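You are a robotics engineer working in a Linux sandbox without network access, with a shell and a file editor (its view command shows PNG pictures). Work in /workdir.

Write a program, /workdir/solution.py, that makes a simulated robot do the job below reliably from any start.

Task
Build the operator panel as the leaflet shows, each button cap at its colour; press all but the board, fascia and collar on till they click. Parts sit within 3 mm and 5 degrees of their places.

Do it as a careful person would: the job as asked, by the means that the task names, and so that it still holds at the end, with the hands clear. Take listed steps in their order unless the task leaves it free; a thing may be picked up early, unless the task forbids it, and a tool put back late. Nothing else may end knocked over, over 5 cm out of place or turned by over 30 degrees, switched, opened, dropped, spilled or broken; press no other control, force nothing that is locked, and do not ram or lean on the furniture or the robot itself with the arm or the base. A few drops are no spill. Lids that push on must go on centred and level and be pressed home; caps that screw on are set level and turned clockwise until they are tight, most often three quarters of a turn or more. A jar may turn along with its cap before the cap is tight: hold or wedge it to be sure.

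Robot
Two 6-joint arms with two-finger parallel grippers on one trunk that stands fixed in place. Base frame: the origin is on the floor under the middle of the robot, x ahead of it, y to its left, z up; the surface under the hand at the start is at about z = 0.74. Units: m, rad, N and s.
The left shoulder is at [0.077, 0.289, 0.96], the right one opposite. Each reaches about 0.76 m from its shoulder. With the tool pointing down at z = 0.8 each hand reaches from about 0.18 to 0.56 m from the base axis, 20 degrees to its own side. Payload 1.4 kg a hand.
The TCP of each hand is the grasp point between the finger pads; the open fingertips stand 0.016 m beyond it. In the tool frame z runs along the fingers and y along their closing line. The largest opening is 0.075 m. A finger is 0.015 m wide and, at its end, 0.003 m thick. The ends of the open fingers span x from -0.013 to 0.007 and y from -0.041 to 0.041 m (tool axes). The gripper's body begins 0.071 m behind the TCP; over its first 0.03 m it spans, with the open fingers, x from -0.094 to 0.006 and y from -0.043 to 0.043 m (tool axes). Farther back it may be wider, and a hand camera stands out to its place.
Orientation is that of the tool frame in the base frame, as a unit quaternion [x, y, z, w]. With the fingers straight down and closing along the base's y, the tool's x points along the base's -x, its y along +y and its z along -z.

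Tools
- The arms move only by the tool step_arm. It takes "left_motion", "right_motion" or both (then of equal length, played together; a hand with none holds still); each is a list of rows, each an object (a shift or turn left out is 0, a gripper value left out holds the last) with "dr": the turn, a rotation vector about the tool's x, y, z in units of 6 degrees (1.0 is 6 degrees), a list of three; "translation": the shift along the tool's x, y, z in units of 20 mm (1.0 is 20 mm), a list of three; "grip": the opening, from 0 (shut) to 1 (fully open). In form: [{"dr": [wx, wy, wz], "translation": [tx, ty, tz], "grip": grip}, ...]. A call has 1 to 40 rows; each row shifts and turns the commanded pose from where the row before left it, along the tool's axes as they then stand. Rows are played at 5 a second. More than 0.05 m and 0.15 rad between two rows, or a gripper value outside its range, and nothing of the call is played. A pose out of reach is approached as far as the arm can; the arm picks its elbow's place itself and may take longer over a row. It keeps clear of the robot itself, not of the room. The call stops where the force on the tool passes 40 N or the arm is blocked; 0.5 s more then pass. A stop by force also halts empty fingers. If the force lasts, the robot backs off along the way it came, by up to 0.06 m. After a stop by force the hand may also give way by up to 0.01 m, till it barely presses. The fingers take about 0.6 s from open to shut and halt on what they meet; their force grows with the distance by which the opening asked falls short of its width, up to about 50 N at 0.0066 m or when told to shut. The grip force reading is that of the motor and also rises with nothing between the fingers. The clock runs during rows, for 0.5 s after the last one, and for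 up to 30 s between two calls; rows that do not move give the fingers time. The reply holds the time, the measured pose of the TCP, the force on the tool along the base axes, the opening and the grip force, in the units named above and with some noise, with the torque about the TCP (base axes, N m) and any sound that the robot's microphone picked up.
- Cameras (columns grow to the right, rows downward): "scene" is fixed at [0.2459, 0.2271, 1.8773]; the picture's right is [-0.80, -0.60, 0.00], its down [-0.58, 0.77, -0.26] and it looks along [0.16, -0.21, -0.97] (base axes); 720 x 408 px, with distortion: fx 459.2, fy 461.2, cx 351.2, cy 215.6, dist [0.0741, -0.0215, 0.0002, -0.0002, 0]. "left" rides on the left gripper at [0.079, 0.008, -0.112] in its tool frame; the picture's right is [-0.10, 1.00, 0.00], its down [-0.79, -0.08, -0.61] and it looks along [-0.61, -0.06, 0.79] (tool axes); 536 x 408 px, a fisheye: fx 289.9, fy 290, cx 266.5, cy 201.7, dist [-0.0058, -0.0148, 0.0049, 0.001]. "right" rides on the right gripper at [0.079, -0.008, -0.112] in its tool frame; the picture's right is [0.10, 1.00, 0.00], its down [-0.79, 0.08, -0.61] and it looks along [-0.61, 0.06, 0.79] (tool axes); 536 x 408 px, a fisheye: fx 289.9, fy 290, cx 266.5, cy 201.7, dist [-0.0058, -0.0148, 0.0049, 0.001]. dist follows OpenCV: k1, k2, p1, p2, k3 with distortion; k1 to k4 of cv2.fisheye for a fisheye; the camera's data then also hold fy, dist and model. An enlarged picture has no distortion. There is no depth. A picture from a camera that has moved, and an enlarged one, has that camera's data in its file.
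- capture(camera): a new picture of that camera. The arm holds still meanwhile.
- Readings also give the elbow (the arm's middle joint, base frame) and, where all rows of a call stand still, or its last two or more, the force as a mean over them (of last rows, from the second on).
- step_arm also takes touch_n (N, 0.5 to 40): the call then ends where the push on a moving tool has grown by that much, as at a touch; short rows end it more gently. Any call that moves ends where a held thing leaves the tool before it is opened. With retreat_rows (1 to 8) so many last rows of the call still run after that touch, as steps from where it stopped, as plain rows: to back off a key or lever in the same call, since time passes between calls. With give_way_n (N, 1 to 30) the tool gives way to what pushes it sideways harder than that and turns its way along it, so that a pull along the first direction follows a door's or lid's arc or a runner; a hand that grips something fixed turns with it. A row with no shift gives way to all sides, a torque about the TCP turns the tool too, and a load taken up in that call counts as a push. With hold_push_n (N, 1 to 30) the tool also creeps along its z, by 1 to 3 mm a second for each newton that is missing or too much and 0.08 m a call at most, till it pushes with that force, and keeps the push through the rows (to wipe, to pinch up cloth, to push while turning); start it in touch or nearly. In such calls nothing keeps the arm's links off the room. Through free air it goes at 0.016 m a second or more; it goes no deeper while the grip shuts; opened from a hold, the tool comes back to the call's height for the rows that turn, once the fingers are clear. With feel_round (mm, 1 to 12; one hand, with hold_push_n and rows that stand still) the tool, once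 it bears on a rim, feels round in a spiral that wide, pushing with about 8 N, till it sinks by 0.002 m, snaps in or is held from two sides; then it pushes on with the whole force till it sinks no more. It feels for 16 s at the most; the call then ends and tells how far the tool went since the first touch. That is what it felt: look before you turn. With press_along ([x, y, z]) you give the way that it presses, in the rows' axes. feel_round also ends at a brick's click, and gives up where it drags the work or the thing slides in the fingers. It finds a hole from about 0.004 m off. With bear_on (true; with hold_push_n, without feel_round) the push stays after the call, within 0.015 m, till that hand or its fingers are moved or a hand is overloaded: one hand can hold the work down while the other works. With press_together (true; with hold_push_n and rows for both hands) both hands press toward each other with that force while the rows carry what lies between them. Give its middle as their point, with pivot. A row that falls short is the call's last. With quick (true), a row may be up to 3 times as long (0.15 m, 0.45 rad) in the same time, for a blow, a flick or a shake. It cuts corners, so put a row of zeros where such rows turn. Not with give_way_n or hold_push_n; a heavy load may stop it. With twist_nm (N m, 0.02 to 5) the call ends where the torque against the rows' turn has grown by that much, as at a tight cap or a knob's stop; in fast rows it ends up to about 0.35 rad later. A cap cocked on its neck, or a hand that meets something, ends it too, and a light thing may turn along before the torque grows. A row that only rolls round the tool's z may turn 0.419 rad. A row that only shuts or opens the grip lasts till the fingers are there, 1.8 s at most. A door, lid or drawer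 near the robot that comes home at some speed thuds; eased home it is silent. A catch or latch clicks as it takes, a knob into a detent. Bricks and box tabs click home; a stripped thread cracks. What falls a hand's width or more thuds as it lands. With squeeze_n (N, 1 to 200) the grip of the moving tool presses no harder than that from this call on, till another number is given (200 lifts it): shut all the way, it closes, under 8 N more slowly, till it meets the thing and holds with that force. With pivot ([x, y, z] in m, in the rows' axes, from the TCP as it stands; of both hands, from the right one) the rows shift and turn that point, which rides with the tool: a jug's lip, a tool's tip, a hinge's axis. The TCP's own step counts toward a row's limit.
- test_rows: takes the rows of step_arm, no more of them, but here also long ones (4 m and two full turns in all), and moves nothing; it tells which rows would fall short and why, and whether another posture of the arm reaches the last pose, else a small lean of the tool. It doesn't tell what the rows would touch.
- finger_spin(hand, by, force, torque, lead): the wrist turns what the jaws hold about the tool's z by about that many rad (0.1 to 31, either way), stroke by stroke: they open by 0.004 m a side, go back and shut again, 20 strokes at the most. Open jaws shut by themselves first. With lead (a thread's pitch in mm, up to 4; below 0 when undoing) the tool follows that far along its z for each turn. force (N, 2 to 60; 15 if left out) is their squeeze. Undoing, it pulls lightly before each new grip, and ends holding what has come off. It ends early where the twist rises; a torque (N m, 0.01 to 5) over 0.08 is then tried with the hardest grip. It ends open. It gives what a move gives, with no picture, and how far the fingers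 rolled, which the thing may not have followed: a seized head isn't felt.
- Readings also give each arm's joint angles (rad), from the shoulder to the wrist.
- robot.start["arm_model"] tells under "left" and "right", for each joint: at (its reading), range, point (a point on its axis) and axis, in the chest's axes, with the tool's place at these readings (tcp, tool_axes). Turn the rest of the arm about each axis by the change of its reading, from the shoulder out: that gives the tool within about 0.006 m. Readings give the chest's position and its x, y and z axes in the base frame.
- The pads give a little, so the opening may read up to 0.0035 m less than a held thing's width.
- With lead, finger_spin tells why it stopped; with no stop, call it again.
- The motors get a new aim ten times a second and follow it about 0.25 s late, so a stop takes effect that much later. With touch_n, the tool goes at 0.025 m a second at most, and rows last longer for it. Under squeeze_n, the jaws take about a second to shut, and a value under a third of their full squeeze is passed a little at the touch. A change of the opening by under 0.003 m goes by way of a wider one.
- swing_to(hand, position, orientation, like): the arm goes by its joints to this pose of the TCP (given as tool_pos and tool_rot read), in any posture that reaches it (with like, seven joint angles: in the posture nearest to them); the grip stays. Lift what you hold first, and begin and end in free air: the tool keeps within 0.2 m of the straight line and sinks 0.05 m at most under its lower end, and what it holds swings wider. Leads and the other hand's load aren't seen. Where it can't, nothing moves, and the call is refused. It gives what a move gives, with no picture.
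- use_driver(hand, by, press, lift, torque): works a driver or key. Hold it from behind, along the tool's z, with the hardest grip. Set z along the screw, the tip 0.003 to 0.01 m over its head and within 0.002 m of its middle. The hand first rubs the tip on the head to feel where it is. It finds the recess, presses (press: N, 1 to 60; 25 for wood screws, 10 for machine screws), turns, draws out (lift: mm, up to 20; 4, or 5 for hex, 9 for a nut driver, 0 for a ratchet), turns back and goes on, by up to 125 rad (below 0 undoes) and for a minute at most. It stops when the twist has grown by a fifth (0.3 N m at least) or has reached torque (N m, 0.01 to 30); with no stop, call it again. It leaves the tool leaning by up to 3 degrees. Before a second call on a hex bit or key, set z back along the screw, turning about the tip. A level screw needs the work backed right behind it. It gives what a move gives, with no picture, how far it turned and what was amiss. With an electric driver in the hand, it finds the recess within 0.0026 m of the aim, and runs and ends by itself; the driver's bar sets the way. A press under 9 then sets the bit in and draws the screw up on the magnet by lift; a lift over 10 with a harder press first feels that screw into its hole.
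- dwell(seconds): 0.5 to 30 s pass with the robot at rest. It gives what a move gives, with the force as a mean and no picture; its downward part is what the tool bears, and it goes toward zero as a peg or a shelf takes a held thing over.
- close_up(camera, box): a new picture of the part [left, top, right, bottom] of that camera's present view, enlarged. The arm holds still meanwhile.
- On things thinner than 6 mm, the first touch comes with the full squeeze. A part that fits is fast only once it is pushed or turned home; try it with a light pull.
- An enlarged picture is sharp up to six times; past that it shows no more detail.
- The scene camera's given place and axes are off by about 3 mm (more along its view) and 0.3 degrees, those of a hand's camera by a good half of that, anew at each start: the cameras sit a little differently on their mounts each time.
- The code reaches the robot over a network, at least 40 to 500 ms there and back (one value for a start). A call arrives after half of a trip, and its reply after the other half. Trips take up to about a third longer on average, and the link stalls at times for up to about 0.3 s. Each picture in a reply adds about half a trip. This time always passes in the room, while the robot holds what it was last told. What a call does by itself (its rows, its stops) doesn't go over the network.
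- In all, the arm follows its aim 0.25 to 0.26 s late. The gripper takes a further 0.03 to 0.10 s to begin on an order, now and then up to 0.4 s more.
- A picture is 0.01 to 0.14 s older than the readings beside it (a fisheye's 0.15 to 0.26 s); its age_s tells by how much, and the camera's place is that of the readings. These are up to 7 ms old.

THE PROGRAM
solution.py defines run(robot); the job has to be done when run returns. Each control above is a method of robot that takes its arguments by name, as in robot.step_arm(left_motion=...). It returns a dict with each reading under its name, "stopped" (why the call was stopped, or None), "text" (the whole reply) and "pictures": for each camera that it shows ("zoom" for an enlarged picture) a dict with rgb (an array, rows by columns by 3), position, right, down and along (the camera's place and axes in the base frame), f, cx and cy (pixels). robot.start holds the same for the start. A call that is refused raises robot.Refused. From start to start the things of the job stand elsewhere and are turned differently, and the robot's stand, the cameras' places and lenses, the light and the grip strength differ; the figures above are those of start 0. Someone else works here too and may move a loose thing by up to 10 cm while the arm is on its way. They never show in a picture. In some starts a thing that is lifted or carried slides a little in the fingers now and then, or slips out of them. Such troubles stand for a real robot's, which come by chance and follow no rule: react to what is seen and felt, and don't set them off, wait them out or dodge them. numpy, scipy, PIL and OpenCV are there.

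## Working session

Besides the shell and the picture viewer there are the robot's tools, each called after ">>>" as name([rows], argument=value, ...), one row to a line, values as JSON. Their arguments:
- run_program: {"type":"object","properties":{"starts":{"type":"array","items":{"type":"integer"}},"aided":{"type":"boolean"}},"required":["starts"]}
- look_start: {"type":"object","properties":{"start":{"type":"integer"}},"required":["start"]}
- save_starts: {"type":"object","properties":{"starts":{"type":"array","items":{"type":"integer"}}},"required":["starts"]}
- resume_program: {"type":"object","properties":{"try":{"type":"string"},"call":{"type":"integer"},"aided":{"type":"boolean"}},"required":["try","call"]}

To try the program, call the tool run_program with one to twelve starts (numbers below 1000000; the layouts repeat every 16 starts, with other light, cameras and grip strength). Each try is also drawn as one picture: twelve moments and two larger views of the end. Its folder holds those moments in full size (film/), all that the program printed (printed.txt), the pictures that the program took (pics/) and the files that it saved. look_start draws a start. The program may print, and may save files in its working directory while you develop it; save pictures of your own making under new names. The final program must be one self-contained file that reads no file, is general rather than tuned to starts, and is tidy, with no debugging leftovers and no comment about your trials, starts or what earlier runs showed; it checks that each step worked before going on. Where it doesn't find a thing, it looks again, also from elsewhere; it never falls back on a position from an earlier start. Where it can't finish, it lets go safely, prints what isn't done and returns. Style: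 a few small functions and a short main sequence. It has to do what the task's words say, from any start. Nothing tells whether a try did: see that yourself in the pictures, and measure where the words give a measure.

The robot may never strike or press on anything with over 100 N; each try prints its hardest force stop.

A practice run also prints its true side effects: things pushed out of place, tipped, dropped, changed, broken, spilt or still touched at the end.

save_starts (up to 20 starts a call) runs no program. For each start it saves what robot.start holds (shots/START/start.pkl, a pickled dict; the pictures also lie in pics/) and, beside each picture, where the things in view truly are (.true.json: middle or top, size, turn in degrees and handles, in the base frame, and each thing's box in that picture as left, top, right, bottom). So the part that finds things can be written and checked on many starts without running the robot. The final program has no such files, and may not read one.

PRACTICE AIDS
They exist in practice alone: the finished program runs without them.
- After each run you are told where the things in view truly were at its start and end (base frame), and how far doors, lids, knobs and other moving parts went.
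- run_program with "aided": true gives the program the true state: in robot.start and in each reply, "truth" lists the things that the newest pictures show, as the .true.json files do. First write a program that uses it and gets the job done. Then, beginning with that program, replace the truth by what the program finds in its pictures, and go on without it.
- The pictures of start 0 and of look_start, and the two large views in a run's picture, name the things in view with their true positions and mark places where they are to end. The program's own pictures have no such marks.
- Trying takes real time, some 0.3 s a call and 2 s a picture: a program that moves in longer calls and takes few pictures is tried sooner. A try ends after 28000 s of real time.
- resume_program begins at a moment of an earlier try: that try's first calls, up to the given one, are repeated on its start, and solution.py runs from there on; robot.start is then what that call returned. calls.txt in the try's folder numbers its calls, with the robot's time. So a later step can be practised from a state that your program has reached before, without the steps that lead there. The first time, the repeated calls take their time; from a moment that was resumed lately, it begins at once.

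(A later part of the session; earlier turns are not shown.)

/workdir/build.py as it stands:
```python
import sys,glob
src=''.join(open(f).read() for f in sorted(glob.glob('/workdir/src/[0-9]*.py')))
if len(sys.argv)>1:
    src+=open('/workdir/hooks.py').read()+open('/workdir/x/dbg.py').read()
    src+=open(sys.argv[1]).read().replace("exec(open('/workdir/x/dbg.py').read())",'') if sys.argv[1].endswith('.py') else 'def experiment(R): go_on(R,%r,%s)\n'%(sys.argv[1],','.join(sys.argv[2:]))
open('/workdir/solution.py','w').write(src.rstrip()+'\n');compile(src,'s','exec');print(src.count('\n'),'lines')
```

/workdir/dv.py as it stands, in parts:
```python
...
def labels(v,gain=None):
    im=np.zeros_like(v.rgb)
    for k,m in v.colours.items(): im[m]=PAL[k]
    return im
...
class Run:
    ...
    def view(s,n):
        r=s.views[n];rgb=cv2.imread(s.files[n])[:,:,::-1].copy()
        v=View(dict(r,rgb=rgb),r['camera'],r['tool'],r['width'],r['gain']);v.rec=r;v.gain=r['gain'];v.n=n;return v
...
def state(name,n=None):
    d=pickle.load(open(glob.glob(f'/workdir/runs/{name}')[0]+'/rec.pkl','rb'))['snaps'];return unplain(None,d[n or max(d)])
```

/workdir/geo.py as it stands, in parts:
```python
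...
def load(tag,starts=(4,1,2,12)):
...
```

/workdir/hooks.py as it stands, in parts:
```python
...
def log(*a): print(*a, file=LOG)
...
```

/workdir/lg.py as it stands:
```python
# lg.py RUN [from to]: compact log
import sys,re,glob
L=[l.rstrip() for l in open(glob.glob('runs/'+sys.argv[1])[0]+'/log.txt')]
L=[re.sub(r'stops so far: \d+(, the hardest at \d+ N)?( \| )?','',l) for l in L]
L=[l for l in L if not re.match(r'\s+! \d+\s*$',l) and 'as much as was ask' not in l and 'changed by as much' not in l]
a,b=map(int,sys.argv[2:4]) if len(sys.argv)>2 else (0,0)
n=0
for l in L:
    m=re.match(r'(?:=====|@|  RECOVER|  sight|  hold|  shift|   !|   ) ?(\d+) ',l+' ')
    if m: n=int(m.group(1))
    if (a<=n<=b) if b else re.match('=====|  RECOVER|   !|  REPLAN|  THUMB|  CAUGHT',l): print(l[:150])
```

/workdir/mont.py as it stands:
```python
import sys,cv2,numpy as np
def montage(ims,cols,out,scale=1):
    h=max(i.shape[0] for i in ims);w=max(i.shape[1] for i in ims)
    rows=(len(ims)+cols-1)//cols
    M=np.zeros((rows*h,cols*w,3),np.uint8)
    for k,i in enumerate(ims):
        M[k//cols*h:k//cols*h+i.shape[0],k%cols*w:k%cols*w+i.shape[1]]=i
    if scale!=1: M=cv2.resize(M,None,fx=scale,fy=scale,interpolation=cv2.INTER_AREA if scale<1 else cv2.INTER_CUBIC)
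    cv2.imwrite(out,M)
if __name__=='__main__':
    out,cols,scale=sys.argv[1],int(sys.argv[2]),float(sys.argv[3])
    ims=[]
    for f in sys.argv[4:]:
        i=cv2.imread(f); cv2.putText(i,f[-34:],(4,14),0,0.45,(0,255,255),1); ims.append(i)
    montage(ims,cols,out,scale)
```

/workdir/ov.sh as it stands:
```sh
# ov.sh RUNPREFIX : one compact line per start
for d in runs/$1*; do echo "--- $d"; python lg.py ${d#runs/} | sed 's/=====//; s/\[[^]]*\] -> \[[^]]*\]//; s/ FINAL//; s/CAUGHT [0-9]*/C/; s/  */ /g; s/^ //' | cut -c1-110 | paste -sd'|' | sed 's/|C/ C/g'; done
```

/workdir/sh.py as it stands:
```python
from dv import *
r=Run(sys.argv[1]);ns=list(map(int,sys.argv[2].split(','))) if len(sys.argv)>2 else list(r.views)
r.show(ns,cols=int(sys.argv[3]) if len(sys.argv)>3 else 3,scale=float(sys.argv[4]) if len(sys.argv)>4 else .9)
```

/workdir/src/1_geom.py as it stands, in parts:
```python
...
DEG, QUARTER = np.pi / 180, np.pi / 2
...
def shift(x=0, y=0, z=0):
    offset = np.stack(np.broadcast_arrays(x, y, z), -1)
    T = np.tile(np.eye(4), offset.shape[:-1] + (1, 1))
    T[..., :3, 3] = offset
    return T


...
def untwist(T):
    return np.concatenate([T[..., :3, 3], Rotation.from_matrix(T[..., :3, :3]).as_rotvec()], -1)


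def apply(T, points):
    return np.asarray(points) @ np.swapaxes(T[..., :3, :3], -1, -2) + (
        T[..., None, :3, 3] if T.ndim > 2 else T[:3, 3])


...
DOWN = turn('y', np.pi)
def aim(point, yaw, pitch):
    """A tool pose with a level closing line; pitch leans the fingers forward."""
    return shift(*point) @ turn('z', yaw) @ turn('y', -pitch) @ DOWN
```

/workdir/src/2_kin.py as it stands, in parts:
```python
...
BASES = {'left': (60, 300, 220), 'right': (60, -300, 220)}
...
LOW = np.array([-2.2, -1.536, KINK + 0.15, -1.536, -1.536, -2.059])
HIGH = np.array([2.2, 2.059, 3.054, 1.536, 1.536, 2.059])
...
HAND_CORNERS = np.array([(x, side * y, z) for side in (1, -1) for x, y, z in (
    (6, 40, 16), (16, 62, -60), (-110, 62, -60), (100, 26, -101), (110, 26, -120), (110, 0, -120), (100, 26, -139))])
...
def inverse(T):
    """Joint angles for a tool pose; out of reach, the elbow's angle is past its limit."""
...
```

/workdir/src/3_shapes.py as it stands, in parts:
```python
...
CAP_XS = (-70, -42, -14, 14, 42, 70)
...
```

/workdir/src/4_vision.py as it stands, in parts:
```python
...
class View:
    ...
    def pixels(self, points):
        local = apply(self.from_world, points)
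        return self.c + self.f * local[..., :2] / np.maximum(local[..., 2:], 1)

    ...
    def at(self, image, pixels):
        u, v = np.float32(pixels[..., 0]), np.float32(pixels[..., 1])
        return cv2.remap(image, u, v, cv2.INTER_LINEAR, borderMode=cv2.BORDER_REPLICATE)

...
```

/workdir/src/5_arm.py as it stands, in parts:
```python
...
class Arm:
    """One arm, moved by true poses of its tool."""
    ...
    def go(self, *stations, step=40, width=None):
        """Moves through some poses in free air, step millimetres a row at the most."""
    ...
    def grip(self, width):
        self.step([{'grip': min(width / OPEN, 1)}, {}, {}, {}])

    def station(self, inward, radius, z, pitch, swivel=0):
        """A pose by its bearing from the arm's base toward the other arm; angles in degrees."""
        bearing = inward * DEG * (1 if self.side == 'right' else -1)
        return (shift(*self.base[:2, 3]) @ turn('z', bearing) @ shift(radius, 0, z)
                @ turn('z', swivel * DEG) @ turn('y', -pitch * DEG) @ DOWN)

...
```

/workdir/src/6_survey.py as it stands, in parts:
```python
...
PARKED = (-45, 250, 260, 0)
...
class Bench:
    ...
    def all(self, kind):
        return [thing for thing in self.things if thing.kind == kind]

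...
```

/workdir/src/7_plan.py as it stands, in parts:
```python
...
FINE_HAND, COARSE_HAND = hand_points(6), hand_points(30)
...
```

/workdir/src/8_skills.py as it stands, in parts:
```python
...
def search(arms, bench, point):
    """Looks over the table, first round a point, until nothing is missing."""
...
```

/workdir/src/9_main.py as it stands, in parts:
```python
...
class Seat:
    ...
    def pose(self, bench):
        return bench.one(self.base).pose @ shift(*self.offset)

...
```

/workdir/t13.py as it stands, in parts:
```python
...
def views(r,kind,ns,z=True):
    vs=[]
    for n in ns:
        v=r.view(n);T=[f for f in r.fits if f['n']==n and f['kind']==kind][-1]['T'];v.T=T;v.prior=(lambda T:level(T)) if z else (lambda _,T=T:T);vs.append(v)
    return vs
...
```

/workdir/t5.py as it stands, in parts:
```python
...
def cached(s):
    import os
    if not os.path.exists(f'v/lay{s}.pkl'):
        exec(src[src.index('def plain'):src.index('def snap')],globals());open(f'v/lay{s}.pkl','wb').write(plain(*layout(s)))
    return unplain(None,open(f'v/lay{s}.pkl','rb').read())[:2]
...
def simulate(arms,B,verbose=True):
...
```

```bash
cd /workdir; bash ov.sh 030 | cut -c1-1300; cat v/pert.txt | awk '{ if (NF>4) print }'; wc -l v/pert.txt; cat > t38.py <<'E'
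from dv import *
r=Run('030_start107');arms,B,x=state('030_start107')
print([(t.colour,t.pose[:2,3].round()) for t in B.all('cap')],arms[0].gain,arms[1].gain)
ns=[n for n,v in r.views.items() if 'read_colours' in v['caller']];print(ns[:8])
names=[c.colour for c in B.all('cap')]
bars=[[(X + x, -68.6, 13) for x in range(-7, 8)] for X in CAP_XS]
ims=[]
for n in ns[:6]:
    v=r.view(n);f=[f for f in r.fits if f['n']==n][-1];px=v.pixels(apply(f['T'],bars))
    c=v.at(np.float32(v.smooth*v.gain),px).mean(1);print(n,v.rec['side'],'q%.2f'%f['q'],cv2.cvtColor(c[None],cv2.COLOR_RGB2HSV)[0].round(2).tolist() if n<ns[3] else '')
    ims+=[v.rgb[:,:,::-1].copy(),labels(v)]
montage(ims[:4],2,'v/a.png',.9)
E
python t38.py
```

```text
--- runs/030_start106
137 board l p25 w34 |171 screen l p5 w32 |197 relay l p10 w22 |RECOVER 201 the relay is not where it was|205 relay l p15 w22  C|243 relay l p10 w18 |270 fascia r p25 w70 aside|300 fascia l p45 w70 |RECOVER 305 the fascia is not where it was|309 fascia l p45 w70  C|354 rivet l p0 w14 |378 rivet l p25 w14 |405 rivet l p30 w14 |432 rivet l p0 w14 |457 window l p5 w48 |486 green cap l p10 w18 |512 orange cap l p10 w18 |536 green cap l p10 w18 |563 yellow cap r p20 w18 |590 white cap l p15 w18 |616 blue cap r p35 w18 |640 knob l p40 w22 |667 knob l p-5 w22 |692 collar r p25 w44 |723 mushroom l p35 w36 
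--- runs/030_start107
145 board l p10 w34 |180 screen r p30 w32 |208 relay r p25 w22 |RECOVER 212 the relay is not where it was|217 relay l p10 w22  C|255 relay r p10 w18  C C|311 fascia r p40 w70 |344 rivet l p10 w14 |369 rivet r p10 w14 |THUMB|410 rivet r p20 w14 |434 rivet l p25 w14 |459 window l p35 w48 |RECOVER 603 the colours on the fascia could not be matched with the caps|RECOVER 720 the colours on the fascia could not be matched with the caps|RECOVER 837 the colours on the fascia could not be matched with the caps|RECOVER 954 the colours on the fascia could not be matched with the caps|RECOVER 1071 the colours on the fascia could not be matched with the caps|RECOVER 1188 the colours on the fascia could not be matched with the caps
--- runs/030_start108
144 board l p10 w34 |177 screen l p10 w32 |202 relay l p25 w22 |230 relay l p-10 w22 |257 fascia l p50 w70 |293 rivet r p10 w14 |318 rivet l p10 w14  C|356 rivet l p15 w14 |384 rivet l p-5 w14 |408 window l p5 w48 |437 green cap l p10 w18 |463 orange cap l p15 w18 |RECOVER 467 the orange cap is not where it was|472 green cap r p15 w18 |497 yellow cap r p15 w18 |522 white cap l p10 w18 |550 blue cap r p30 w18  C C C|613 orange cap l p40 w18 |641 knob l p10 w22 |667 knob l p10 w22 |692 collar l p10 w44 |723 mushroom r p20 w36 
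--- runs/030_start110
136 board l p10 w34 |171 screen l p5 w32 |196 relay l p-10 w22 |224 relay l p10 w22 |252 fascia l p50 w70 |287 rivet l p10 w14 |THUMB|327 rivet l p10 w14 |352 rivet r p15 w14 |379 rivet l p25 w14 |406 window l p0 w48 |439 white cap l p10 w18 |465 green cap l p10 w18 |490 green cap l p15 w18 |515 orange cap l p10 w18 |540 yellow cap l p15 w18 |565 blue cap l p15 w18 |594 knob l p10 w22 |619 knob l p15 w22 |644 collar l p20 w44 |677 mushroom r p35 w36 
0 8 19 11s screen:FAIL no screen can be brought to its place
1 1 19 16s rivet:FAIL no rivet can be brought to its place
2 8 18 11s screen:FAIL no screen can be brought to its place | knob:FAIL no knob can be brought to its place
3 5 23 24s mushroom:FAIL no mushroom can be brought to its place
3 1 18 14s rivet:FAIL no rivet can be brought to its place | window:FAIL no window can be brought to its place
64 v/pert.txt
[('white', array([ 391., -139.])), ('green', array([ 536., -238.])), ('blue', array([ 416., -320.])), ('white', array([362., 314.])), ('orange', array([ 445., -276.])), ('green', array([ 347., -278.]))] [0.93 0.96 0.96] [1.04 1.02 1.02]
[490, 493, 497, 500, 504, 508, 511, 515]
490 right q0.71 [[138.97999572753906, 0.46000000834465027, 180.4199981689453], [221.5500030517578, 0.5600000023841858, 225.77000427246094], [196.10000610351562, 0.029999999329447746, 244.9499969482422], [22.1200008392334, 0.5400000214576721, 233.22000122070312], [51.529998779296875, 0.5400000214576721, 234.83999633789062], [138.7899932861328, 0.46000000834465027, 177.88999938964844]]
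493 right q0.74 [[140.11000061035156, 0.3100000023841858, 214.07000732421875], [222.4600067138672, 0.38999998569488525, 246.3800048828125], [196.11000061035156, 0.029999999329447746, 258.4599914550781], [21.229999542236328, 0.36000001430511475, 247.3300018310547], [54.630001068115234, 0.3499999940395355, 249.77999877929688], [140.38999938964844, 0.3100000023841858, 209.69000244140625]]
497 left q0.73 [[140.92999267578125, 0.3199999928474426, 196.1199951171875], [222.92999267578125, 0.41999998688697815, 231.2899932861328], [190.8300018310547, 0.029999999329447746, 243.4600067138672], [20.989999771118164, 0.3700000047683716, 231.89999389648438], [55.63999938964844, 0.3799999952316284, 231.97999572753906], [138.50999450683594, 0.49000000953674316, 170.02000427246094]]
500 left q0.70 
504 right q0.72 
508 left q0.61 
```

```bash
cd /workdir && cat > t39.py <<'E'
from dv import *
r=Run('030_start107');arms,B,x=state('030_start107',145)
print([(str(t),t.pose[:2,3].round().astype(int).tolist(),round(t.sureness,2)) for t in B.things])
ns=[]
for n,v in r.views.items():
    if 'scan' in v['caller'] and 'look' in v['caller']:
        F=[f for f in r.fits if f['n']==n]
        if F:
            b=max(F,key=lambda f:f['q'])
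            if b['kind'] in('cap','knob'): print(n,[(f['kind'],round(f['q'],2)) for f in F],b['T'][:3,3].round())
E
python t39.py
```

```text
[('housing', [514, -3], 0), ('leaflet', [732, -68], 0), ('rack', [365, -9], 0), ('fascia', [592, -423], 0), ('relay', [393, 51], np.float64(0.85)), ('white cap', [391, -139], np.float64(0.8)), ('green cap', [536, -238], np.float64(0.79)), ('knob', [332, -386], np.float64(0.7)), ('blue cap', [416, -320], np.float64(0.81)), ('knob', [648, -202], np.float64(0.67)), ('rivet', [431, -229], np.float64(0.79)), ('board', [546, 247], 0), ('rivet', [428, 193], np.float64(0.85)), ('white cap', [362, 314], np.float64(0.8)), ('screen', [293, 188], np.float64(0.8)), ('window', [363, 350], np.float64(0.86)), ('relay', [354, 149], np.float64(0.84)), ('rivet', [385, 226], np.float64(0.76)), ('rivet', [347, 104], np.float64(0.82)), ('orange cap', [445, -276], np.float64(0.87)), ('mushroom', [444, -473], np.float64(0.84)), ('green cap', [347, -278], np.float64(0.84)), ('collar', [355, -473], np.float64(0.85))]
45 [('cap', np.float64(0.43)), ('cap', np.float64(0.94)), ('cap', np.float64(0.69))] [492. 168.   3.]
49 [('cap', np.float64(0.95)), ('cap', np.float64(0.6)), ('cap', np.float64(0.76)), ('knob', np.float64(0.28)), ('knob', np.float64(0.61)), ('knob', np.float64(0.22)), ('rivet', np.float64(0.26)), ('rivet', np.float64(0.37)), ('rivet', np.float64(0.26)), ('window', np.float64(0.02)), ('screen', np.float64(0.04))] [ 391. -139.    1.]
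50 [('cap', np.float64(0.96)), ('cap', np.float64(0.74)), ('cap', np.float64(0.68))] [ 349. -277.    1.]
51 [('cap', np.float64(0.9)), ('cap', np.float64(0.71)), ('cap', np.float64(0.71)), ('collar', np.float64(0.08))] [ 376. -346.    1.]
52 [('cap', np.float64(0.98)), ('cap', np.float64(0.77)), ('cap', np.float64(0.74))] [ 536. -238.    2.]
53 [('cap', np.float64(0.36)), ('cap', np.float64(0.42)), ('cap', np.float64(0.21)), ('knob', np.float64(0.91)), ('knob', np.float64(0.4)), ('knob', np.float64(0.6)), ('rivet', np.float64(0.23)), ('rivet', np.float64(0.4)), ('rivet', np.float64(0.39)), ('window', np.float64(0.14)), ('screen', np.float64(0.15))] [ 332. -386.   -4.]
54 [('cap', np.float64(1.0)), ('cap', np.float64(0.73)), ('cap', np.float64(0.72)), ('screen', np.float64(0.1))] [ 416. -320.    1.]
55 [('cap', np.float64(0.29)), ('cap', np.float64(0.35)), ('cap', np.float64(0.2)), ('knob', np.float64(0.87)), ('knob', np.float64(0.35)), ('knob', np.float64(0.63)), ('rivet', np.float64(0.2)), ('rivet', np.float64(0.34)), ('rivet', np.float64(0.22)), ('window', np.float64(0.14)), ('screen', np.float64(0.36))] [ 648. -202.   -3.]
69 [('cap', np.float64(0.23)), ('cap', np.float64(0.47)), ('cap', np.float64(0.29)), ('knob', np.float64(0.22)), ('knob', np.float64(0.8)), ('knob', np.float64(0.35)), ('rivet', np.float64(0.22)), ('rivet', np.float64(0.42)), ('rivet', np.float64(0.16)), ('window', np.float64(0.12)), ('screen', np.float64(0.48))] [383. 373.   5.]
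70 [('cap', np.float64(0.58)), ('cap', np.float64(1.0)), ('cap', np.float64(0.23)), ('knob', np.float64(0.35)), ('knob', np.float64(1.0)), ('knob', np.float64(0.22)), ('rivet', np.float64(0.37)), ('rivet', np.float64(0.72)), ('rivet', np.float64(0.32)), ('window', np.float64(0.01)), ('screen', np.float64(0.17))] [362. 314.   9.]
126 [('cap', np.float64(1.0)), ('cap', np.float64(0.58)), ('cap', np.float64(0.69)), ('relay', np.float64(0.4))] [ 445. -276.   -4.]
135 [('cap', np.float64(0.92)), ('cap', np.float64(0.46)), ('cap', np.float64(0.77)), ('collar', np.float64(0.05))] [ 375. -345.    0.]
139 [('cap', np.float64(0.96)), ('cap', np.float64(0.48)), ('cap', np.float64(0.71))] [ 347. -278.    0.]
144 [('cap', np.float64(0.93)), ('cap', np.float64(0.58)), ('cap', np.float64(0.74)), ('collar', np.float64(0.06))] [ 376. -349.   -0.]
```

```bash
cd /workdir && python sh.py 030_start107 69,70 2 0.9
```

```text
(no output)
```

View /workdir/v/a.png

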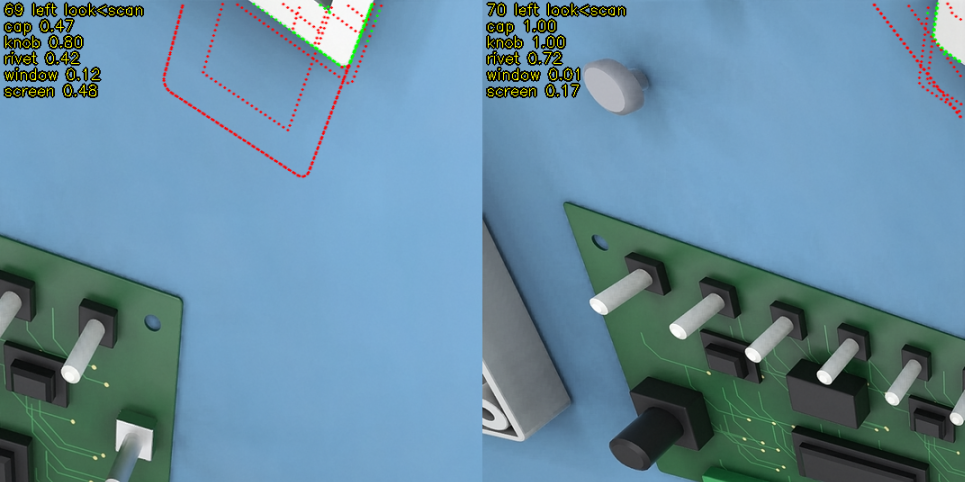

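```bash
cd /workdir && cat > t40.py <<'E'
from t5 import *
T=[]
for d in sorted(glob.glob('runs/02[1368]_*')+glob.glob('runs/030*')):
    try: arms,B,_=state(d[5:])
    except Exception as e: continue
    T+=[a.calibration.terms for a in arms]
T=np.array(T);np.set_printoptions(precision=3);print(len(T),'offset mean',T[:,:6].mean(0),'sd',T[:,:6].std(0),'max',abs(T[:,:6]).max(0));print('sag',T[:,6:12].mean(0),T[:,6:12].std(0));print(T[:,12:].std(0))
for seed,s in ((0,8),(1,1),(2,8),(3,5),(3,1)):
    rng=np.random.default_rng(seed*100+s);arms,B=cached(s)
    for a in arms:
        a.calibration.terms[1:6]=rng.normal(0,.035,5);a.calibration.terms[12:14]+=rng.normal(0,2,2)
    print(seed,s,[a.calibration.terms[1:6] for a in arms]);simulate(arms,B)
E
python t40.py
```

```text
50 offset mean [ 0.003 -0.003  0.011  0.011 -0.002 -0.004] sd [0.01  0.009 0.01  0.046 0.023 0.037] max [0.02  0.022 0.034 0.129 0.041 0.08 ]
sag [-0.     0.011 -0.004  0.011 -0.011 -0.   ] [0.    0.004 0.017 0.004 0.007 0.   ]
[24.035 18.435  2.695  0.004  0.007  0.019  0.834  0.524  0.609  0.002  0.002  0.001]
0 8 [array([-0.061, -0.047, -0.048, -0.012, -0.081]), array([ 0.031,  0.033,  0.049,  0.027, -0.002])]
   screen [289. 430.] 37 -> [470.  75.] start l ok[] reach[]; start r ok[] reach[]; end l ok[w32:0..60 w72:0..50] reach[w32:0..60 w72:0..60]; end r ok[w32:25..60 w72:25..50] reach[w32:25..60 w72:25..60]
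1 1 [array([-0.028, -0.071,  0.021,  0.026, -0.011]), array([ 0.037,  0.025,  0.024, -0.03 ,  0.034])]
   rivet [184. 492.] 89 -> [464. 249.] start l ok[] reach[]; start r ok[] reach[]; end l ok[w14:0..60] reach[w14:0..60]; end r ok[] reach[w14:55..60]
2 8 [array([-0.01 , -0.053, -0.048,  0.026, -0.021]), array([-0.059,  0.008, -0.022,  0.066,  0.013])]
   screen [289. 430.] 37 -> [470.  75.] start l ok[] reach[]; start r ok[] reach[]; end l ok[w32:0..60 w72:0..50] reach[w32:0..60 w72:0..60]; end r ok[w32:25..60 w72:25..50] reach[w32:25..60 w72:25..60]
   knob [255. -16.] 172 -> [482. 147.] start l ok[] reach[]; start r ok[] reach[w22:55..60]; end l ok[w22:0..60] reach[w22:0..60]; end r ok[w22:35..60] reach[w22:35..60]
3 5 [array([ 0.059, -0.031,  0.037,  0.005,  0.02 ]), array([ 0.003,  0.037, -0.006, -0.002,  0.011])]
   mushroom [632. -36.] 30 -> [523. -20.] start l ok[] reach[w36:50..60]; start r ok[] reach[w36:40..60]; end l ok[w36:30..60] reach[w36:30..60]; end r ok[w36:25..60] reach[w36:25..60]
3 1 [array([ 0.014, -0.057, -0.064, -0.036, -0.003]), array([-0.017, -0.002, -0.027, -0.012, -0.011])]
   rivet [184. 492.] 89 -> [464. 249.] start l ok[] reach[]; start r ok[] reach[]; end l ok[w14:0..60] reach[w14:0..60]; end r ok[] reach[w14:55..60]
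   window [216. 346.] 25 -> [427. 152.] start l ok[] reach[]; start r ok[] reach[]; end l ok[w48:0..60] reach[w48:0..60]; end r ok[w48:35..60] reach[w48:35..60]
```

View /workdir/shots/1/pics/000_scene.png

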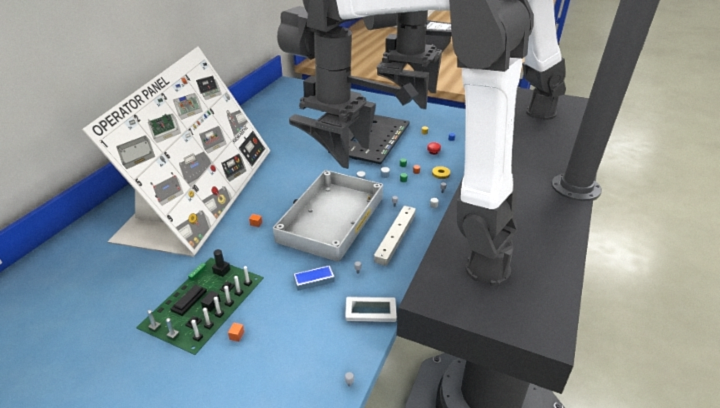

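```bash
cd /workdir && grep -l test_rows x/*.py; grep -h "test_rows" -B12 -A12 x/*.py | head -70
```

```text
x/e11.py
def experiment(R):
    arms,bench,_=restore(R,'019_start17',98);a=arms[0];a.take(R.dwell(seconds=.5));out=open('o.txt','w')
    print(a.calibration.parts(a.calibration.terms)[2][:3,3],a.calibration.terms[:6])
    for y,yaw,pitch,z in ((300,0,0,15),(300,0,-10,15),(300,0,10,15),(150,0,0,15),(150,-45,0,15),(420,0,0,15),(480,0,0,15),(360,25,0,15),(360,25,0,60),(360,25,0,110),(300,60,0,15),(300,90,0,15),(300,-90,0,15)):
        xs=np.arange(300,139,-6);P=np.array([aim((x,y,z),yaw*DEG,pitch*DEG) for x in xs])
        r=R.test_rows(left_motion=a.rows(np.r_[[shift(z=100)@P[0]],P]));t=r['text'];print(t,file=out)
        m=re.search(r'row (\d+)',t);k=int(m.group(1))-2 if m else -1
        print(y,yaw,pitch,z,'x',xs[k],'min hand x %.0f'%apply(P[k],FINE_HAND[0])[:,0].min(),t[:90].replace('\n',' '))
```

```bash
cd /workdir && cat > x/e12.py <<'E'
def experiment(R):
    a=Arm(R,'left');b=Arm(R,'right');out=[]
    def probe(p0,p1,yaw,pitch):
        P=np.array([aim(p,yaw*DEG,pitch*DEG) for p in np.linspace(p0,p1,36)]);hi=shift(z=60)@P[0]
        mv=untwist(inv(np.r_[[a.reading],[hi],P[:-1]])@np.r_[[hi],P])
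        rows=[{'translation':list(m[:3]/20),'dr':list(m[3:]/(6*DEG))} for m in mv]
        t=R.test_rows(left_motion=rows)['text'];m=re.search(r'row (\d+)',t);k=int(m.group(1))-2 if m else -1
        out.append((a.width,P[max(k,0)] if m else None,k,yaw,pitch,t[:300]))
        log('w%.0f'%a.width,p0,yaw,pitch,k,P[k][:3,3].round(),t[:140].replace('\n',' '))
    for w in (75,20):
        a.grip(w)
        for yaw,pitch,z in ((0,0,15),(0,-10,15),(0,10,15),(0,20,15),(0,30,15),(-45,0,15),(-90,0,15),(-90,20,15),(-45,20,15),(-120,-20,15),(0,-25,15)):
            if w==75 or yaw in(-90,-45): probe((330,100,z),(155,100,z),yaw,pitch)
        if w==75:
            for y in (300,350,400,440,480):
                for yaw,pitch in((0,0),(45,0),(90,0),(0,-10)): probe((310,y,15),(135,y,15),yaw,pitch)
            for yaw in (0,90): probe((120,600,15),(120,390,15),yaw,0)
            for yaw in (0,-90): probe((140,50,240),(140,50,100),yaw,0)
    pickle.dump(out,open('probe.pkl','wb'))
E
python build.py x/e12.py
```

```text
1985 lines
```

>>> run_program(starts=[1])

```text
start 1: the program ran to its end; ended at 16 s after 45 calls; force stops 0; side effects: none; picture: runs/031_start1/film.png
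truly, at the start (base frame, m): green circuit board middle [0.522, 0.46, 0.767], turned -92.0 degrees; black fascia middle [0.473, -0.214, 0.747], turned -89.0 degrees; yellow collar middle [0.246, -0.122, 0.744], turned 31.0 degrees; orange relay middle [0.422, 0.5, 0.749], turned -80.0 degrees; orange relay middle [0.558, 0.231, 0.749], turned -174.0 degrees; blue screen middle [0.363, 0.333, 0.747], turned -137.0 degrees; grey push rivet middle [0.209, 0.51, 0.753], turned 63.0 degrees; grey push rivet middle [0.305, 0.05, 0.753], turned -36.0 degrees; grey push rivet middle [0.295, 0.28, 0.753], turned 141.0 degrees; grey push rivet middle [0.22, -0.046, 0.753], turned 40.0 degrees; white glass window middle [0.234, 0.363, 0.747], turned 23.0 degrees; green button cap middle [0.345, -0.123, 0.748], turned -157.0 degrees; blue button cap middle [0.268, -0.301, 0.748], turned 11.0 degrees; white button cap middle [0.224, 0.011, 0.748], turned 4.0 degrees; orange button cap middle [0.304, -0.106, 0.748], turned 117.0 degrees; yellow button cap middle [0.347, -0.307, 0.748], turned 36.0 degrees
truly, at the end (base frame, m): green circuit board middle [0.522, 0.46, 0.767], turned -92.0 degrees; black fascia middle [0.473, -0.214, 0.747], turned -89.0 degrees; yellow collar middle [0.246, -0.122, 0.744], turned 31.0 degrees; orange relay middle [0.422, 0.5, 0.749], turned -80.0 degrees; orange relay middle [0.558, 0.231, 0.749], turned -174.0 degrees; blue screen middle [0.363, 0.333, 0.747], turned -137.0 degrees; grey push rivet middle [0.209, 0.51, 0.753], turned 63.0 degrees; grey push rivet middle [0.305, 0.05, 0.753], turned -36.0 degrees; grey push rivet middle [0.295, 0.28, 0.753], turned 141.0 degrees; grey push rivet middle [0.22, -0.046, 0.753], turned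 40.0 degrees; white glass window middle [0.234, 0.363, 0.747], turned 23.0 degrees; green button cap middle [0.345, -0.123, 0.748], turned -157.0 degrees; blue button cap middle [0.268, -0.301, 0.748], turned 11.0 degrees; white button cap middle [0.224, 0.011, 0.748], turned 4.0 degrees; orange button cap middle [0.304, -0.106, 0.748], turned 117.0 degrees; yellow button cap middle [0.347, -0.307, 0.748], turned 36.0 degrees
calls 45 real 41 wait 40
```

```bash
cd /workdir && cat > t41.py <<'E'
from dv import *
for w,T,k,yaw,pitch,t in pickle.load(open('runs/031_start1/probe.pkl','rb')):
    why=re.search(r'row \d+[^;]{0,70}',t)
    if T is None: print('w%.0f'%w,yaw,pitch,'free');continue
    P=apply(T,HAND_CORNERS);x,y,z=(P-BASES['left']).T;beam=np.maximum(x-96,z+110);foot=np.hypot(x,y)-np.interp(z,(-90,0),(40,62));i=beam.argmin()
    print('w%.0f'%w,yaw,pitch,k,T[:3,3].round().astype(int),'beam %.0f'%beam.min(),HAND_CORNERS[i],P[i].round().astype(int),'foot %.0f'%foot.min(),why and why.group(0)[6:50])
E
python t41.py
```

```text
w75 0 0 33 [165 100  15] beam -7 [ 16  62 -60] [149 162  75] foot 124 , 36, 37 (row 35: the arm would meet the rob
w75 0 -10 34 [160 100  15] beam -5 [ 6 40 16] [151 140   0] foot 126 , 37 (row 36: the arm would meet the robot's
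w75 0 10 10 [280 100  15] beam 4 [ 110   26 -120] [151 126 114] foot 156 , 13, 14, 15, 16, 17, 18, 19, 20, 21, 22, 23
w75 0 20 7 [295 100  15] beam -5 [ 110   26 -120] [151 126  90] foot 156  10, 11, 12, 13, 14, 15, 16, 17, 18, 19, 20,
w75 0 30 -1 [330 100  15] beam 18 [ 100   26 -139] [174 126  85] foot 168  6, 7, 8, 9, 10, 11, 12, 13, 14, 15, 16, 17,
w75 -45 0 -1 [330 100  15] beam 78 [ 110  -26 -120] [234 159 135] foot 182  2, 3, 4, 5, 6, 7, 8, 9, 10, 11, 12, 13, 14,
w75 -90 0 -1 [330 100  15] beam 112 [ 16 -62 -60] [268 116  75] foot 218  2, 3, 4, 5, 6, 7, 8, 9, 10, 11, 12, 13, 14,
w75 -90 20 22 [220 100  15] beam 2 [ 16 -62 -60] [158 136  66] foot 105 , 25, 26, 27, 28, 29, 30, 31, 32, 33, 34, 35
w75 -45 20 15 [255 100  15] beam -20 [ 110  -26 -120] [135 184  90] foot 95 , 18, 19, 20, 21, 22, 23, 24, 25, 26, 27, 28
w75 -120 -20 -1 [330 100  15] beam 58 [-110  -62  -60] [214  24  34] foot 235  2, 3, 4, 5, 6, 7, 8, 9, 10, 11, 12, 13, 14,
w75 0 -25 free
w75 0 0 22 [200 300  15] beam 6 [ 100   26 -101] [100 326 116] foot -11 , 25, 26, 27, 28, 29, 30, 31, 32, 33, 34, 35
w75 45 0 21 [205 300  15] beam -6 [ 16  62 -60] [150 333  75] foot 31 , 24, 25, 26, 27, 28, 29, 30, 31, 32, 33, 34
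w75 90 0 18 [220 300  15] beam 2 [ 16  62 -60] [158 284  75] foot 59 , 21, 22, 23, 24, 25, 26, 27, 28, 29, 30, 31
w75 0 -10 27 [175 300  15] beam 10 [ 6 40 16] [166 340   0] foot -18 , 30, 31, 32, 33, 34, 35, 36, 37 (row 29: th
w75 0 0 22 [200 350  15] beam 6 [ 100   26 -101] [100 376 116] foot -3 , 25, 26, 27, 28, 29, 30, 31, 32, 33, 34, 35
w75 45 0 21 [205 350  15] beam -6 [ 16  62 -60] [150 383  75] foot 9 , 24, 25, 26, 27, 28, 29, 30, 31, 32, 33, 34
w75 90 0 18 [220 350  15] beam 2 [ 16  62 -60] [158 334  75] foot 64 , 21, 22, 23, 24, 25, 26, 27, 28, 29, 30, 31
w75 0 -10 28 [170 350  15] beam 5 [ 6 40 16] [161 390   0] foot -13 , 31, 32, 33, 34, 35, 36, 37 (row 30: the ar
w75 0 0 27 [175 400  15] beam 3 [ 16  62 -60] [159 462  75] foot 30 , 30, 31, 32, 33, 34, 35, 36, 37 (row 29: th
w75 45 0 22 [200 400  15] beam -11 [ 16  62 -60] [145 433  75] foot 19 , 25, 26, 27, 28, 29, 30, 31, 32, 33, 34, 35
w75 90 0 18 [220 400  15] beam 2 [ 16  62 -60] [158 384  75] foot 88 , 21, 22, 23, 24, 25, 26, 27, 28, 29, 30, 31
w75 0 -10 31 [155 400  15] beam -10 [ 6 40 16] [146 440   0] foot 27 , 34, 35, 36, 37 (row 33: the arm would meet
w75 0 0 29 [165 440  15] beam -7 [ 16  62 -60] [149 502  75] foot 68 , 32, 33, 34, 35, 36, 37 (row 31: the arm wo
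w75 45 0 29 [165 440  15] beam -35 [ 16  62 -60] [110 473  75] foot 22 , 32, 33, 34, 35, 36, 37 (row 31: the arm wo
w75 90 0 19 [215 440  15] beam -3 [ 16  62 -60] [153 424  75] foot 89 , 22, 23, 24, 25, 26, 27, 28, 29, 30, 31, 32
w75 0 -10 30 [160 440  15] beam -5 [ 6 40 16] [151 480   0] foot 67 , 33, 34, 35, 36, 37 (row 32: the arm would 
w75 0 0 29 [165 480  15] beam -7 [ 16  62 -60] [149 542  75] foot 108 , 32, 33, 34, 35, 36, 37 (row 31: the arm wo
w75 45 0 free
w75 90 0 free
w75 0 -10 30 [160 480  15] beam -5 [ 6 40 16] [151 520   0] foot 107 , 33, 34, 35, 36, 37 (row 32: the arm would 
w75 0 0 18 [120 492  15] beam -42 [ 6 40 16] [114 532  -1] foot 97 , 21, 22, 23, 24, 25, 26, 27, 28, 29, 30, 31
w75 90 0 23 [120 462  15] beam -76 [ 6 40 16] [ 80 456  -1] foot 21 , 26, 27, 28, 29, 30, 31, 32, 33, 34, 35, 36
w75 0 0 -1 [140  50 240] beam 114 [ 6 40 16] [134  90 224] foot 137  5, 6, 7, 8, 9, 10, 11, 12, 13, 14, 15, 16, 
w75 -90 0 -1 [140  50 240] beam 114 [ 6 40 16] [180  56 224] foot 88  2, 3, 4, 5, 6, 7, 8, 9, 10, 11, 12, 13, 14,
w20 -45 0 -1 [330 100  15] beam 78 [ 110  -26 -120] [234 159 135] foot 182  2, 3, 4, 5, 6, 7, 8, 9, 10, 11, 12, 13, 14,
w20 -90 0 -1 [330 100  15] beam 112 [ 16 -62 -60] [268 116  75] foot 218  2, 3, 4, 5, 6, 7, 8, 9, 10, 11, 12, 13, 14,
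w20 -90 20 26 [200 100  15] beam -18 [ 16 -62 -60] [138 136  66] foot 87 , 29, 30, 31, 32, 33, 34, 35, 36, 37 (row 28
w20 -45 20 15 [255 100  15] beam -20 [ 110  -26 -120] [135 184  90] foot 95 , 18, 19, 20, 21, 22, 23, 24, 25, 26, 27, 28
```

```bash
cd /workdir && python - <<'E'
import pickle
D=pickle.load(open('runs/031_start1/rec.pkl','rb'))
T=[c[3]['text'] for c in D['calls'] if c[1]=='test_rows']
import re
for i in (0,4,5,6,9,33,34): print(i,re.sub(r'(\d+, ){4,}','.. ',T[i])[:500])
for run,n in (('014_start1',274),('028_start40',446),('028_start40',457)):
    D=pickle.load(open(f'runs/{run}/rec.pkl','rb'));c=[c for c in D['calls'] if c[0]==n][0];print(c[3]['text'][:900]);print(len(list(c[2].values())[0]),list(c[2].values())[0][:3])
E
```

```text
0 left hand would fall short: row 35, 36, 37 (row 35: the arm would meet the robot's body; short by 0.006 m and 0.0 rad; no clear posture reaches the last pose from here; it does with the tool turned by [0.0, 0.524, 0.0] rad about the base axes)
4 left hand would fall short: row .. 37 (row 1: the arm would meet the other arm; short by 0.011 m and 0.017 rad; no clear posture reaches the last pose from here)
5 left hand would fall short: row .. 37 (row 1: the arm would meet the other arm; short by 0.016 m and 0.052 rad; no clear posture reaches the last pose from here)
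6 left hand would fall short: row .. 37 (row 1: the arm would meet the other arm; short by 0.044 m and 0.314 rad; no clear posture reaches the last pose from here)
9 left hand would fall short: row .. 37 (row 1: the arm would meet the other arm; short by 0.118 m and 1.169 rad; no clear posture reaches the last pose from here)
33 left hand would fall short: row .. 37 (row 1: joint 4 at its end (1 is at the shoulder); short by 0.012 m and 0.0 rad; no clear posture reaches the last pose from here)
34 left hand would fall short: row .. 37 (row 1: the arm would meet the other arm; short by 0.115 m and 0.681 rad; no clear posture reaches the last pose from here)
t: 397.3
left_tool_pos: [0.212, -0.0441, 0.8405]
left_tool_rot: [0.542, 0.835, -0.069, 0.067]
left_wrist_force: [0.3, 0.8, 0.1]
left_wrist_torque: [0.0, -0.02, 0.02]
left_width: 0.0211
left_grasp_force: 0.1
left_joint angles: [1.136, 0.499, 0.0, 1.752, 0.703, 1.525, -0.012]
left_elbow: [0.122, 0.1669, 1.1919]
left hand out of reach, approached as far as the arm can: row 14 (row 14: the arm would meet the robot's body; short by 0.005 m and 0.0 rad)
right_tool_pos: [0.2213, -0.4649, 1.0024]
right_tool_rot: [0.421, 0.907, -0.01, 0.006]
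right_wrist_force: [0.9, 0.0, 0.4]
right_wrist_torque: [0.01, -0.04, 0.04]
right_width: 0.0749
right_grasp_force: 0.1
right_joint angles: [-0.798, -0.005, 0.0, 1.738, 1.389, 1.587, 0.072]
right_elbow: [0.073, -0.313, 1.2238]
left joints allow a turn about the tool's z of: [2.094, -2.094]
chest position: [-0.0002, -0.0001, 0.9601]
chest axes: [[1.0, 0.0, 0.0],
18 [{'translation': [np.float64(-0.5195709632185185), np.float64(-0.04292165157950336), np.float64(-0.4925672148365706)], 'dr': [np.float64(0.0011098199374829098), np.float64(-0.0053610744863669835), np.float64(-0.0007048311423871566)], 'grip': np.float64(0.28)}, {'translation': [np.float64(0.3998863321724855), np.float64(-1.5768319166198708), np.float64(-0.11404579122233542)], 'dr': [np.float64(0.6480436067336793), np.float64(0.5420696258090625), np.float64(0.6737455768137637)]}, {'translation': [np.float64(0.3853125754001951), np.float64(-1.5700504792214829), np.float64(-0.10476398231606936)], 'dr': [np.float64(0.6121149108180293), np.float64(0.5409587747849702), np.float64(0.707026592205456)]}]
t: 747.9
left_tool_pos: [0.2587, 0.5089, 1.002]
left_tool_rot: [-0.378, 0.923, 0.033, 0.061]
left_wrist_force: [0.1, 0.9, 0.2]
left_wrist_torque: [0.01, -0.02, -0.02]
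left_width: 0.0194
left_grasp_force: 0.0
left_joint angles: [-0.799, 0.105, 0.0, 1.613, 1.286, 1.583, -0.024]
left_elbow: [0.0929, 0.334, 1.223]
right_tool_pos: [0.2108, -0.1014, 0.8445]
right_tool_rot: [0.855, -0.45, -0.225, -0.125]
right_wrist_force: [-0.1, 0.2, 0.0]
right_wrist_torque: [-0.04, 0.0, 0.0]
right_width: 0.0214
right_grasp_force: 0.0
right_joint angles: [0.745, 0.0, 0.0, 2.396, 0.649, 1.058, -1.403]
right_elbow: [0.0748, -0.2861, 1.2238]
right hand out of reach, approached as far as the arm can: row 17 (row 17: the arm would meet the robot's body; short by 0.021 m and 0.0 rad)
right joints allow a turn about the tool's z of: [3.665, -0.524]
chest position: [-0.0001, -0.0001, 0.9601]
chest axes: [[1.0, 0.0, 0.
19 [{'translation': [np.float64(-4.9629826115449306e-08), np.float64(1.7924840562955068e-07), np.float64(5.255682822280505e-09)], 'dr': [np.float64(-2.0648623112789608e-07), np.float64(-4.631905030502192e-08), np.float64(-2.4495576397081553e-10)], 'grip': np.float64(0.28)}, {'translation': [np.float64(1.0658141036401502e-15), np.float64(-2.842170943040401e-15), np.float64(1.4210854715202005e-15)], 'dr': [np.float64(9.324427900323841e-17), np.float64(-1.2475714777922992e-16), np.float64(-3.5763889564944806e-16)]}, {'translation': [np.float64(-0.526959229971627), np.float64(-0.2904854191513152), np.float64(0.510634776895229)], 'dr': [np.float64(0.20640259332810212), np.float64(-0.5036249377040529), np.float64(-1.0865603862184037)]}]
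t: 760.5
left_tool_pos: [0.2587, 0.5088, 1.0022]
left_tool_rot: [-0.378, 0.923, 0.033, 0.061]
left_wrist_force: [0.7, -0.3, 1.2]
left_wrist_torque: [0.02, -0.03, -0.01]
left_width: 0.0194
left_grasp_force: 0.0
left_joint angles: [-0.799, 0.105, 0.0, 1.613, 1.286, 1.583, -0.024]
left_elbow: [0.0929, 0.334, 1.223]
right_tool_pos: [0.208, -0.0964, 0.7927]
right_tool_rot: [0.857, -0.444, -0.229, -0.125]
right_wrist_force: [0.4, 0.4, 1.2]
right_wrist_torque: [0.02, 0.02, -0.03]
right_width: 0.0214
right_grasp_force: 0.1
right_joint angles: [0.763, 0.166, 0.0, 2.487, 0.391, 1.052, -1.396]
right_elbow: [0.1061, -0.2563, 1.2203]
right hand out of reach, approached as far as the arm can: row 2 (row 2: the arm would meet the robot's body; short by 0.003 m and 0.0 rad)
right joints allow a turn about the tool's z of: [3.665, 0.0]
chest position: [-0.0001, -0.0001, 0.9601]
chest axes: [[1.0, 0.0, 0.
3 [{'translation': [np.float64(0.10515741507799703), np.float64(-0.025316137120436365), np.float64(0.1234311381131505)], 'dr': [np.float64(0.008792653688640302), np.float64(-0.0006013058682800197), np.float64(0.01491947089538215)]}, {'translation': [np.float64(0.10524937945474307), np.float64(-0.025258963628733255), np.float64(0.12339011704805358)], 'dr': [np.float64(0.008793991947701984), np.float64(-0.0006006503989465345), np.float64(0.014918671897591213)]}, {}]
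```

```bash
cd /workdir && cat > x/e12.py <<'E'
def experiment(R):
    a=Arm(R,'left');b=Arm(R,'right');out=[];rng=np.random.default_rng(1)
    b.go(b.station(*PARKED));a.go(a.station(20,330,200,0))
    for w in (75,24):
        a.grip(w);n=0
        while n<170:
            y=rng.uniform(-130,560) if n%2 else rng.uniform(-130,100);z=rng.choice([15,15,50,100,160]);yaw=np.arctan2(y-300,160)+rng.uniform(-80,80)*DEG;pitch=rng.uniform(-30,45)*DEG
            P=np.array([aim((x,y,z),yaw,pitch) for x in np.linspace(320,135,38)]);q=inverse(inv(a.calibration.base)@P)
            if np.minimum(q-LOW,HIGH-q)[:25].min()<.02: continue
            n+=1;hi=shift(40,0,60)@P[0]
            mv=untwist(inv(np.r_[[a.reading],[hi],P[:-1]])@np.r_[[hi],P])
            rows=[{'translation':list(m[:3]/20),'dr':list(m[3:]/(6*DEG))} for m in mv]
            try: t=R.test_rows(left_motion=rows)['text']
            except R.Refused: continue
            out.append((a.width,P,t))
    pickle.dump(out,open('probe.pkl','wb'))
E
python build.py x/e12.py
```

```text
1982 lines
```

>>> run_program(starts=[1])

```text
start 1: the program ran to its end; ended at 88 s after 348 calls; force stops 0; side effects: none; picture: runs/032_start1/film.png
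truly, at the start (base frame, m): green circuit board middle [0.522, 0.46, 0.767], turned -92.0 degrees; black fascia middle [0.473, -0.214, 0.747], turned -89.0 degrees; yellow collar middle [0.246, -0.122, 0.744], turned 31.0 degrees; orange relay middle [0.422, 0.5, 0.749], turned -80.0 degrees; orange relay middle [0.558, 0.231, 0.749], turned -174.0 degrees; blue screen middle [0.363, 0.333, 0.747], turned -137.0 degrees; grey push rivet middle [0.209, 0.51, 0.753], turned 63.0 degrees; grey push rivet middle [0.305, 0.05, 0.753], turned -36.0 degrees; grey push rivet middle [0.295, 0.28, 0.753], turned 141.0 degrees; grey push rivet middle [0.22, -0.046, 0.753], turned 40.0 degrees; white glass window middle [0.234, 0.363, 0.747], turned 23.0 degrees; green button cap middle [0.345, -0.123, 0.748], turned -157.0 degrees; blue button cap middle [0.268, -0.301, 0.748], turned 11.0 degrees; white button cap middle [0.224, 0.011, 0.748], turned 4.0 degrees; orange button cap middle [0.304, -0.106, 0.748], turned 117.0 degrees; yellow button cap middle [0.347, -0.307, 0.748], turned 36.0 degrees
truly, at the end (base frame, m): green circuit board middle [0.522, 0.46, 0.767], turned -92.0 degrees; black fascia middle [0.473, -0.214, 0.747], turned -89.0 degrees; yellow collar middle [0.246, -0.122, 0.744], turned 31.0 degrees; orange relay middle [0.422, 0.5, 0.749], turned -80.0 degrees; orange relay middle [0.558, 0.231, 0.749], turned -174.0 degrees; blue screen middle [0.363, 0.333, 0.747], turned -137.0 degrees; grey push rivet middle [0.209, 0.51, 0.753], turned 63.0 degrees; grey push rivet middle [0.305, 0.05, 0.753], turned -36.0 degrees; grey push rivet middle [0.295, 0.28, 0.753], turned 141.0 degrees; grey push rivet middle [0.22, -0.046, 0.753], turned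 40.0 degrees; white glass window middle [0.234, 0.363, 0.747], turned 23.0 degrees; green button cap middle [0.345, -0.123, 0.748], turned -157.0 degrees; blue button cap middle [0.268, -0.301, 0.748], turned 11.0 degrees; white button cap middle [0.224, 0.011, 0.748], turned 4.0 degrees; orange button cap middle [0.304, -0.106, 0.748], turned 117.0 degrees; yellow button cap middle [0.347, -0.307, 0.748], turned 36.0 degrees
calls 348 real 254 wait 253
```

```bash
cd /workdir && cat > t42.py <<'E'
from dv import *
from collections import Counter
D=pickle.load(open('runs/032_start1/probe.pkl','rb'));C=Counter();S=[]
for w,P,t in D:
    m=re.search(r'\(row (\d+): ([^;]*);',t);C[m.group(2)[:40] if m else 'free']+=1
    if m and 'body' in m.group(2): S.append((w,P,int(m.group(1))-2))
    elif not m: S.append((w,P,len(P)))
    else: S.append((w,P[:max(int(m.group(1))-2,0)],99))
print(C);pickle.dump(S,open('v/probes.pkl','wb'))
pts,sp=FINE_HAND;rows=[]
for w,P,k in S:
    if 0<k<len(P):
        X=apply(P[k],pts+sp*w);x,y,z=X.T;beam=np.maximum(np.maximum(x-156,z-110),y-400);i=beam.argmin();foot=np.hypot(x-60,y-300)-np.interp(z-220,(-90,0),(40,62))
        rows.append((min(beam[i],foot.min()),w,P[k],beam[i],foot.min(),pts[i],X[i],X))
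rows.sort(key=lambda r:r[0]);print(np.percentile([r[0] for r in rows],[0,5,25,50,75,90,100]),len(rows))
for r in rows[:6]+[r for r in rows if r[0]>14][:45]:
    X=r[7];hi=X[X[:,2]>110];j=np.hypot(hi[:,0],hi[:,1]).argmin()
    print('w%.0f'%r[1],r[2][:3,3].round().astype(int),Rotation.from_matrix((r[2]@DOWN)[:3,:3]).as_euler('ZXY',degrees=True)[[0,2]].round().astype(int),'beam %.0f foot %.0f'%r[3:5],r[5].round().astype(int),r[6].round().astype(int),'| near axis',hi[j].round().astype(int))
E
python t42.py
```

```text
Counter({"the arm would meet the robot's body": 240, 'free': 66, 'joint 4 at its end (1 is at the shoulder': 33, "the arm can't take that pose from this p": 1})
[-37.89 -23.12 -11.73  -3.63   2.32   5.13  23.76] 240
w23 [ 270 -106   15] [-143   27] beam -38 foot 367 [-114  -58 -100] [ 118 -148   53] | near axis [ 104 -159  157]
w75 [170 300 160] [ 44 -16] beam 33 foot -28 [ 6  0 16] [143 326 143] | near axis [ 89 184 247]
w23 [255  43  15] [-123   20] beam -27 foot 232 [-114  -58 -100] [129 -43  71] | near axis [127 -47 175]
w75 [250 -58  15] [-54 -43] beam -26 foot 195 [ 106  -26 -132] [130  62  40] | near axis [125  14 165]
w23 [210 -45  15] [-72 -44] beam -26 foot 166 [  16  -58 -100] [130  14  76] | near axis [113  66 162]
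w23 [200  59  15] [-82 -45] beam -25 foot 79 [  16  -58 -100] [131 131  75] | near axis [144  39 166]
w75 [180 543  15] [88 -9] beam 15 foot 106 [ 110    4 -122] [171 415 118] | near axis [149 416 118]
w23 [175 467  50] [120 -11] beam 19 foot 75 [ 16  52 -56] [143 419 102] | near axis [218 341 150]
w23 [140 473 100] [-30  10] beam 20 foot 72 [-50 -18 -39] [174 420 130] | near axis [212 365 283]
w23 [155 459 100] [-11  22] beam 24 foot 86 [-15 -19 -43] [179 423 134] | near axis [166 398 199]
```

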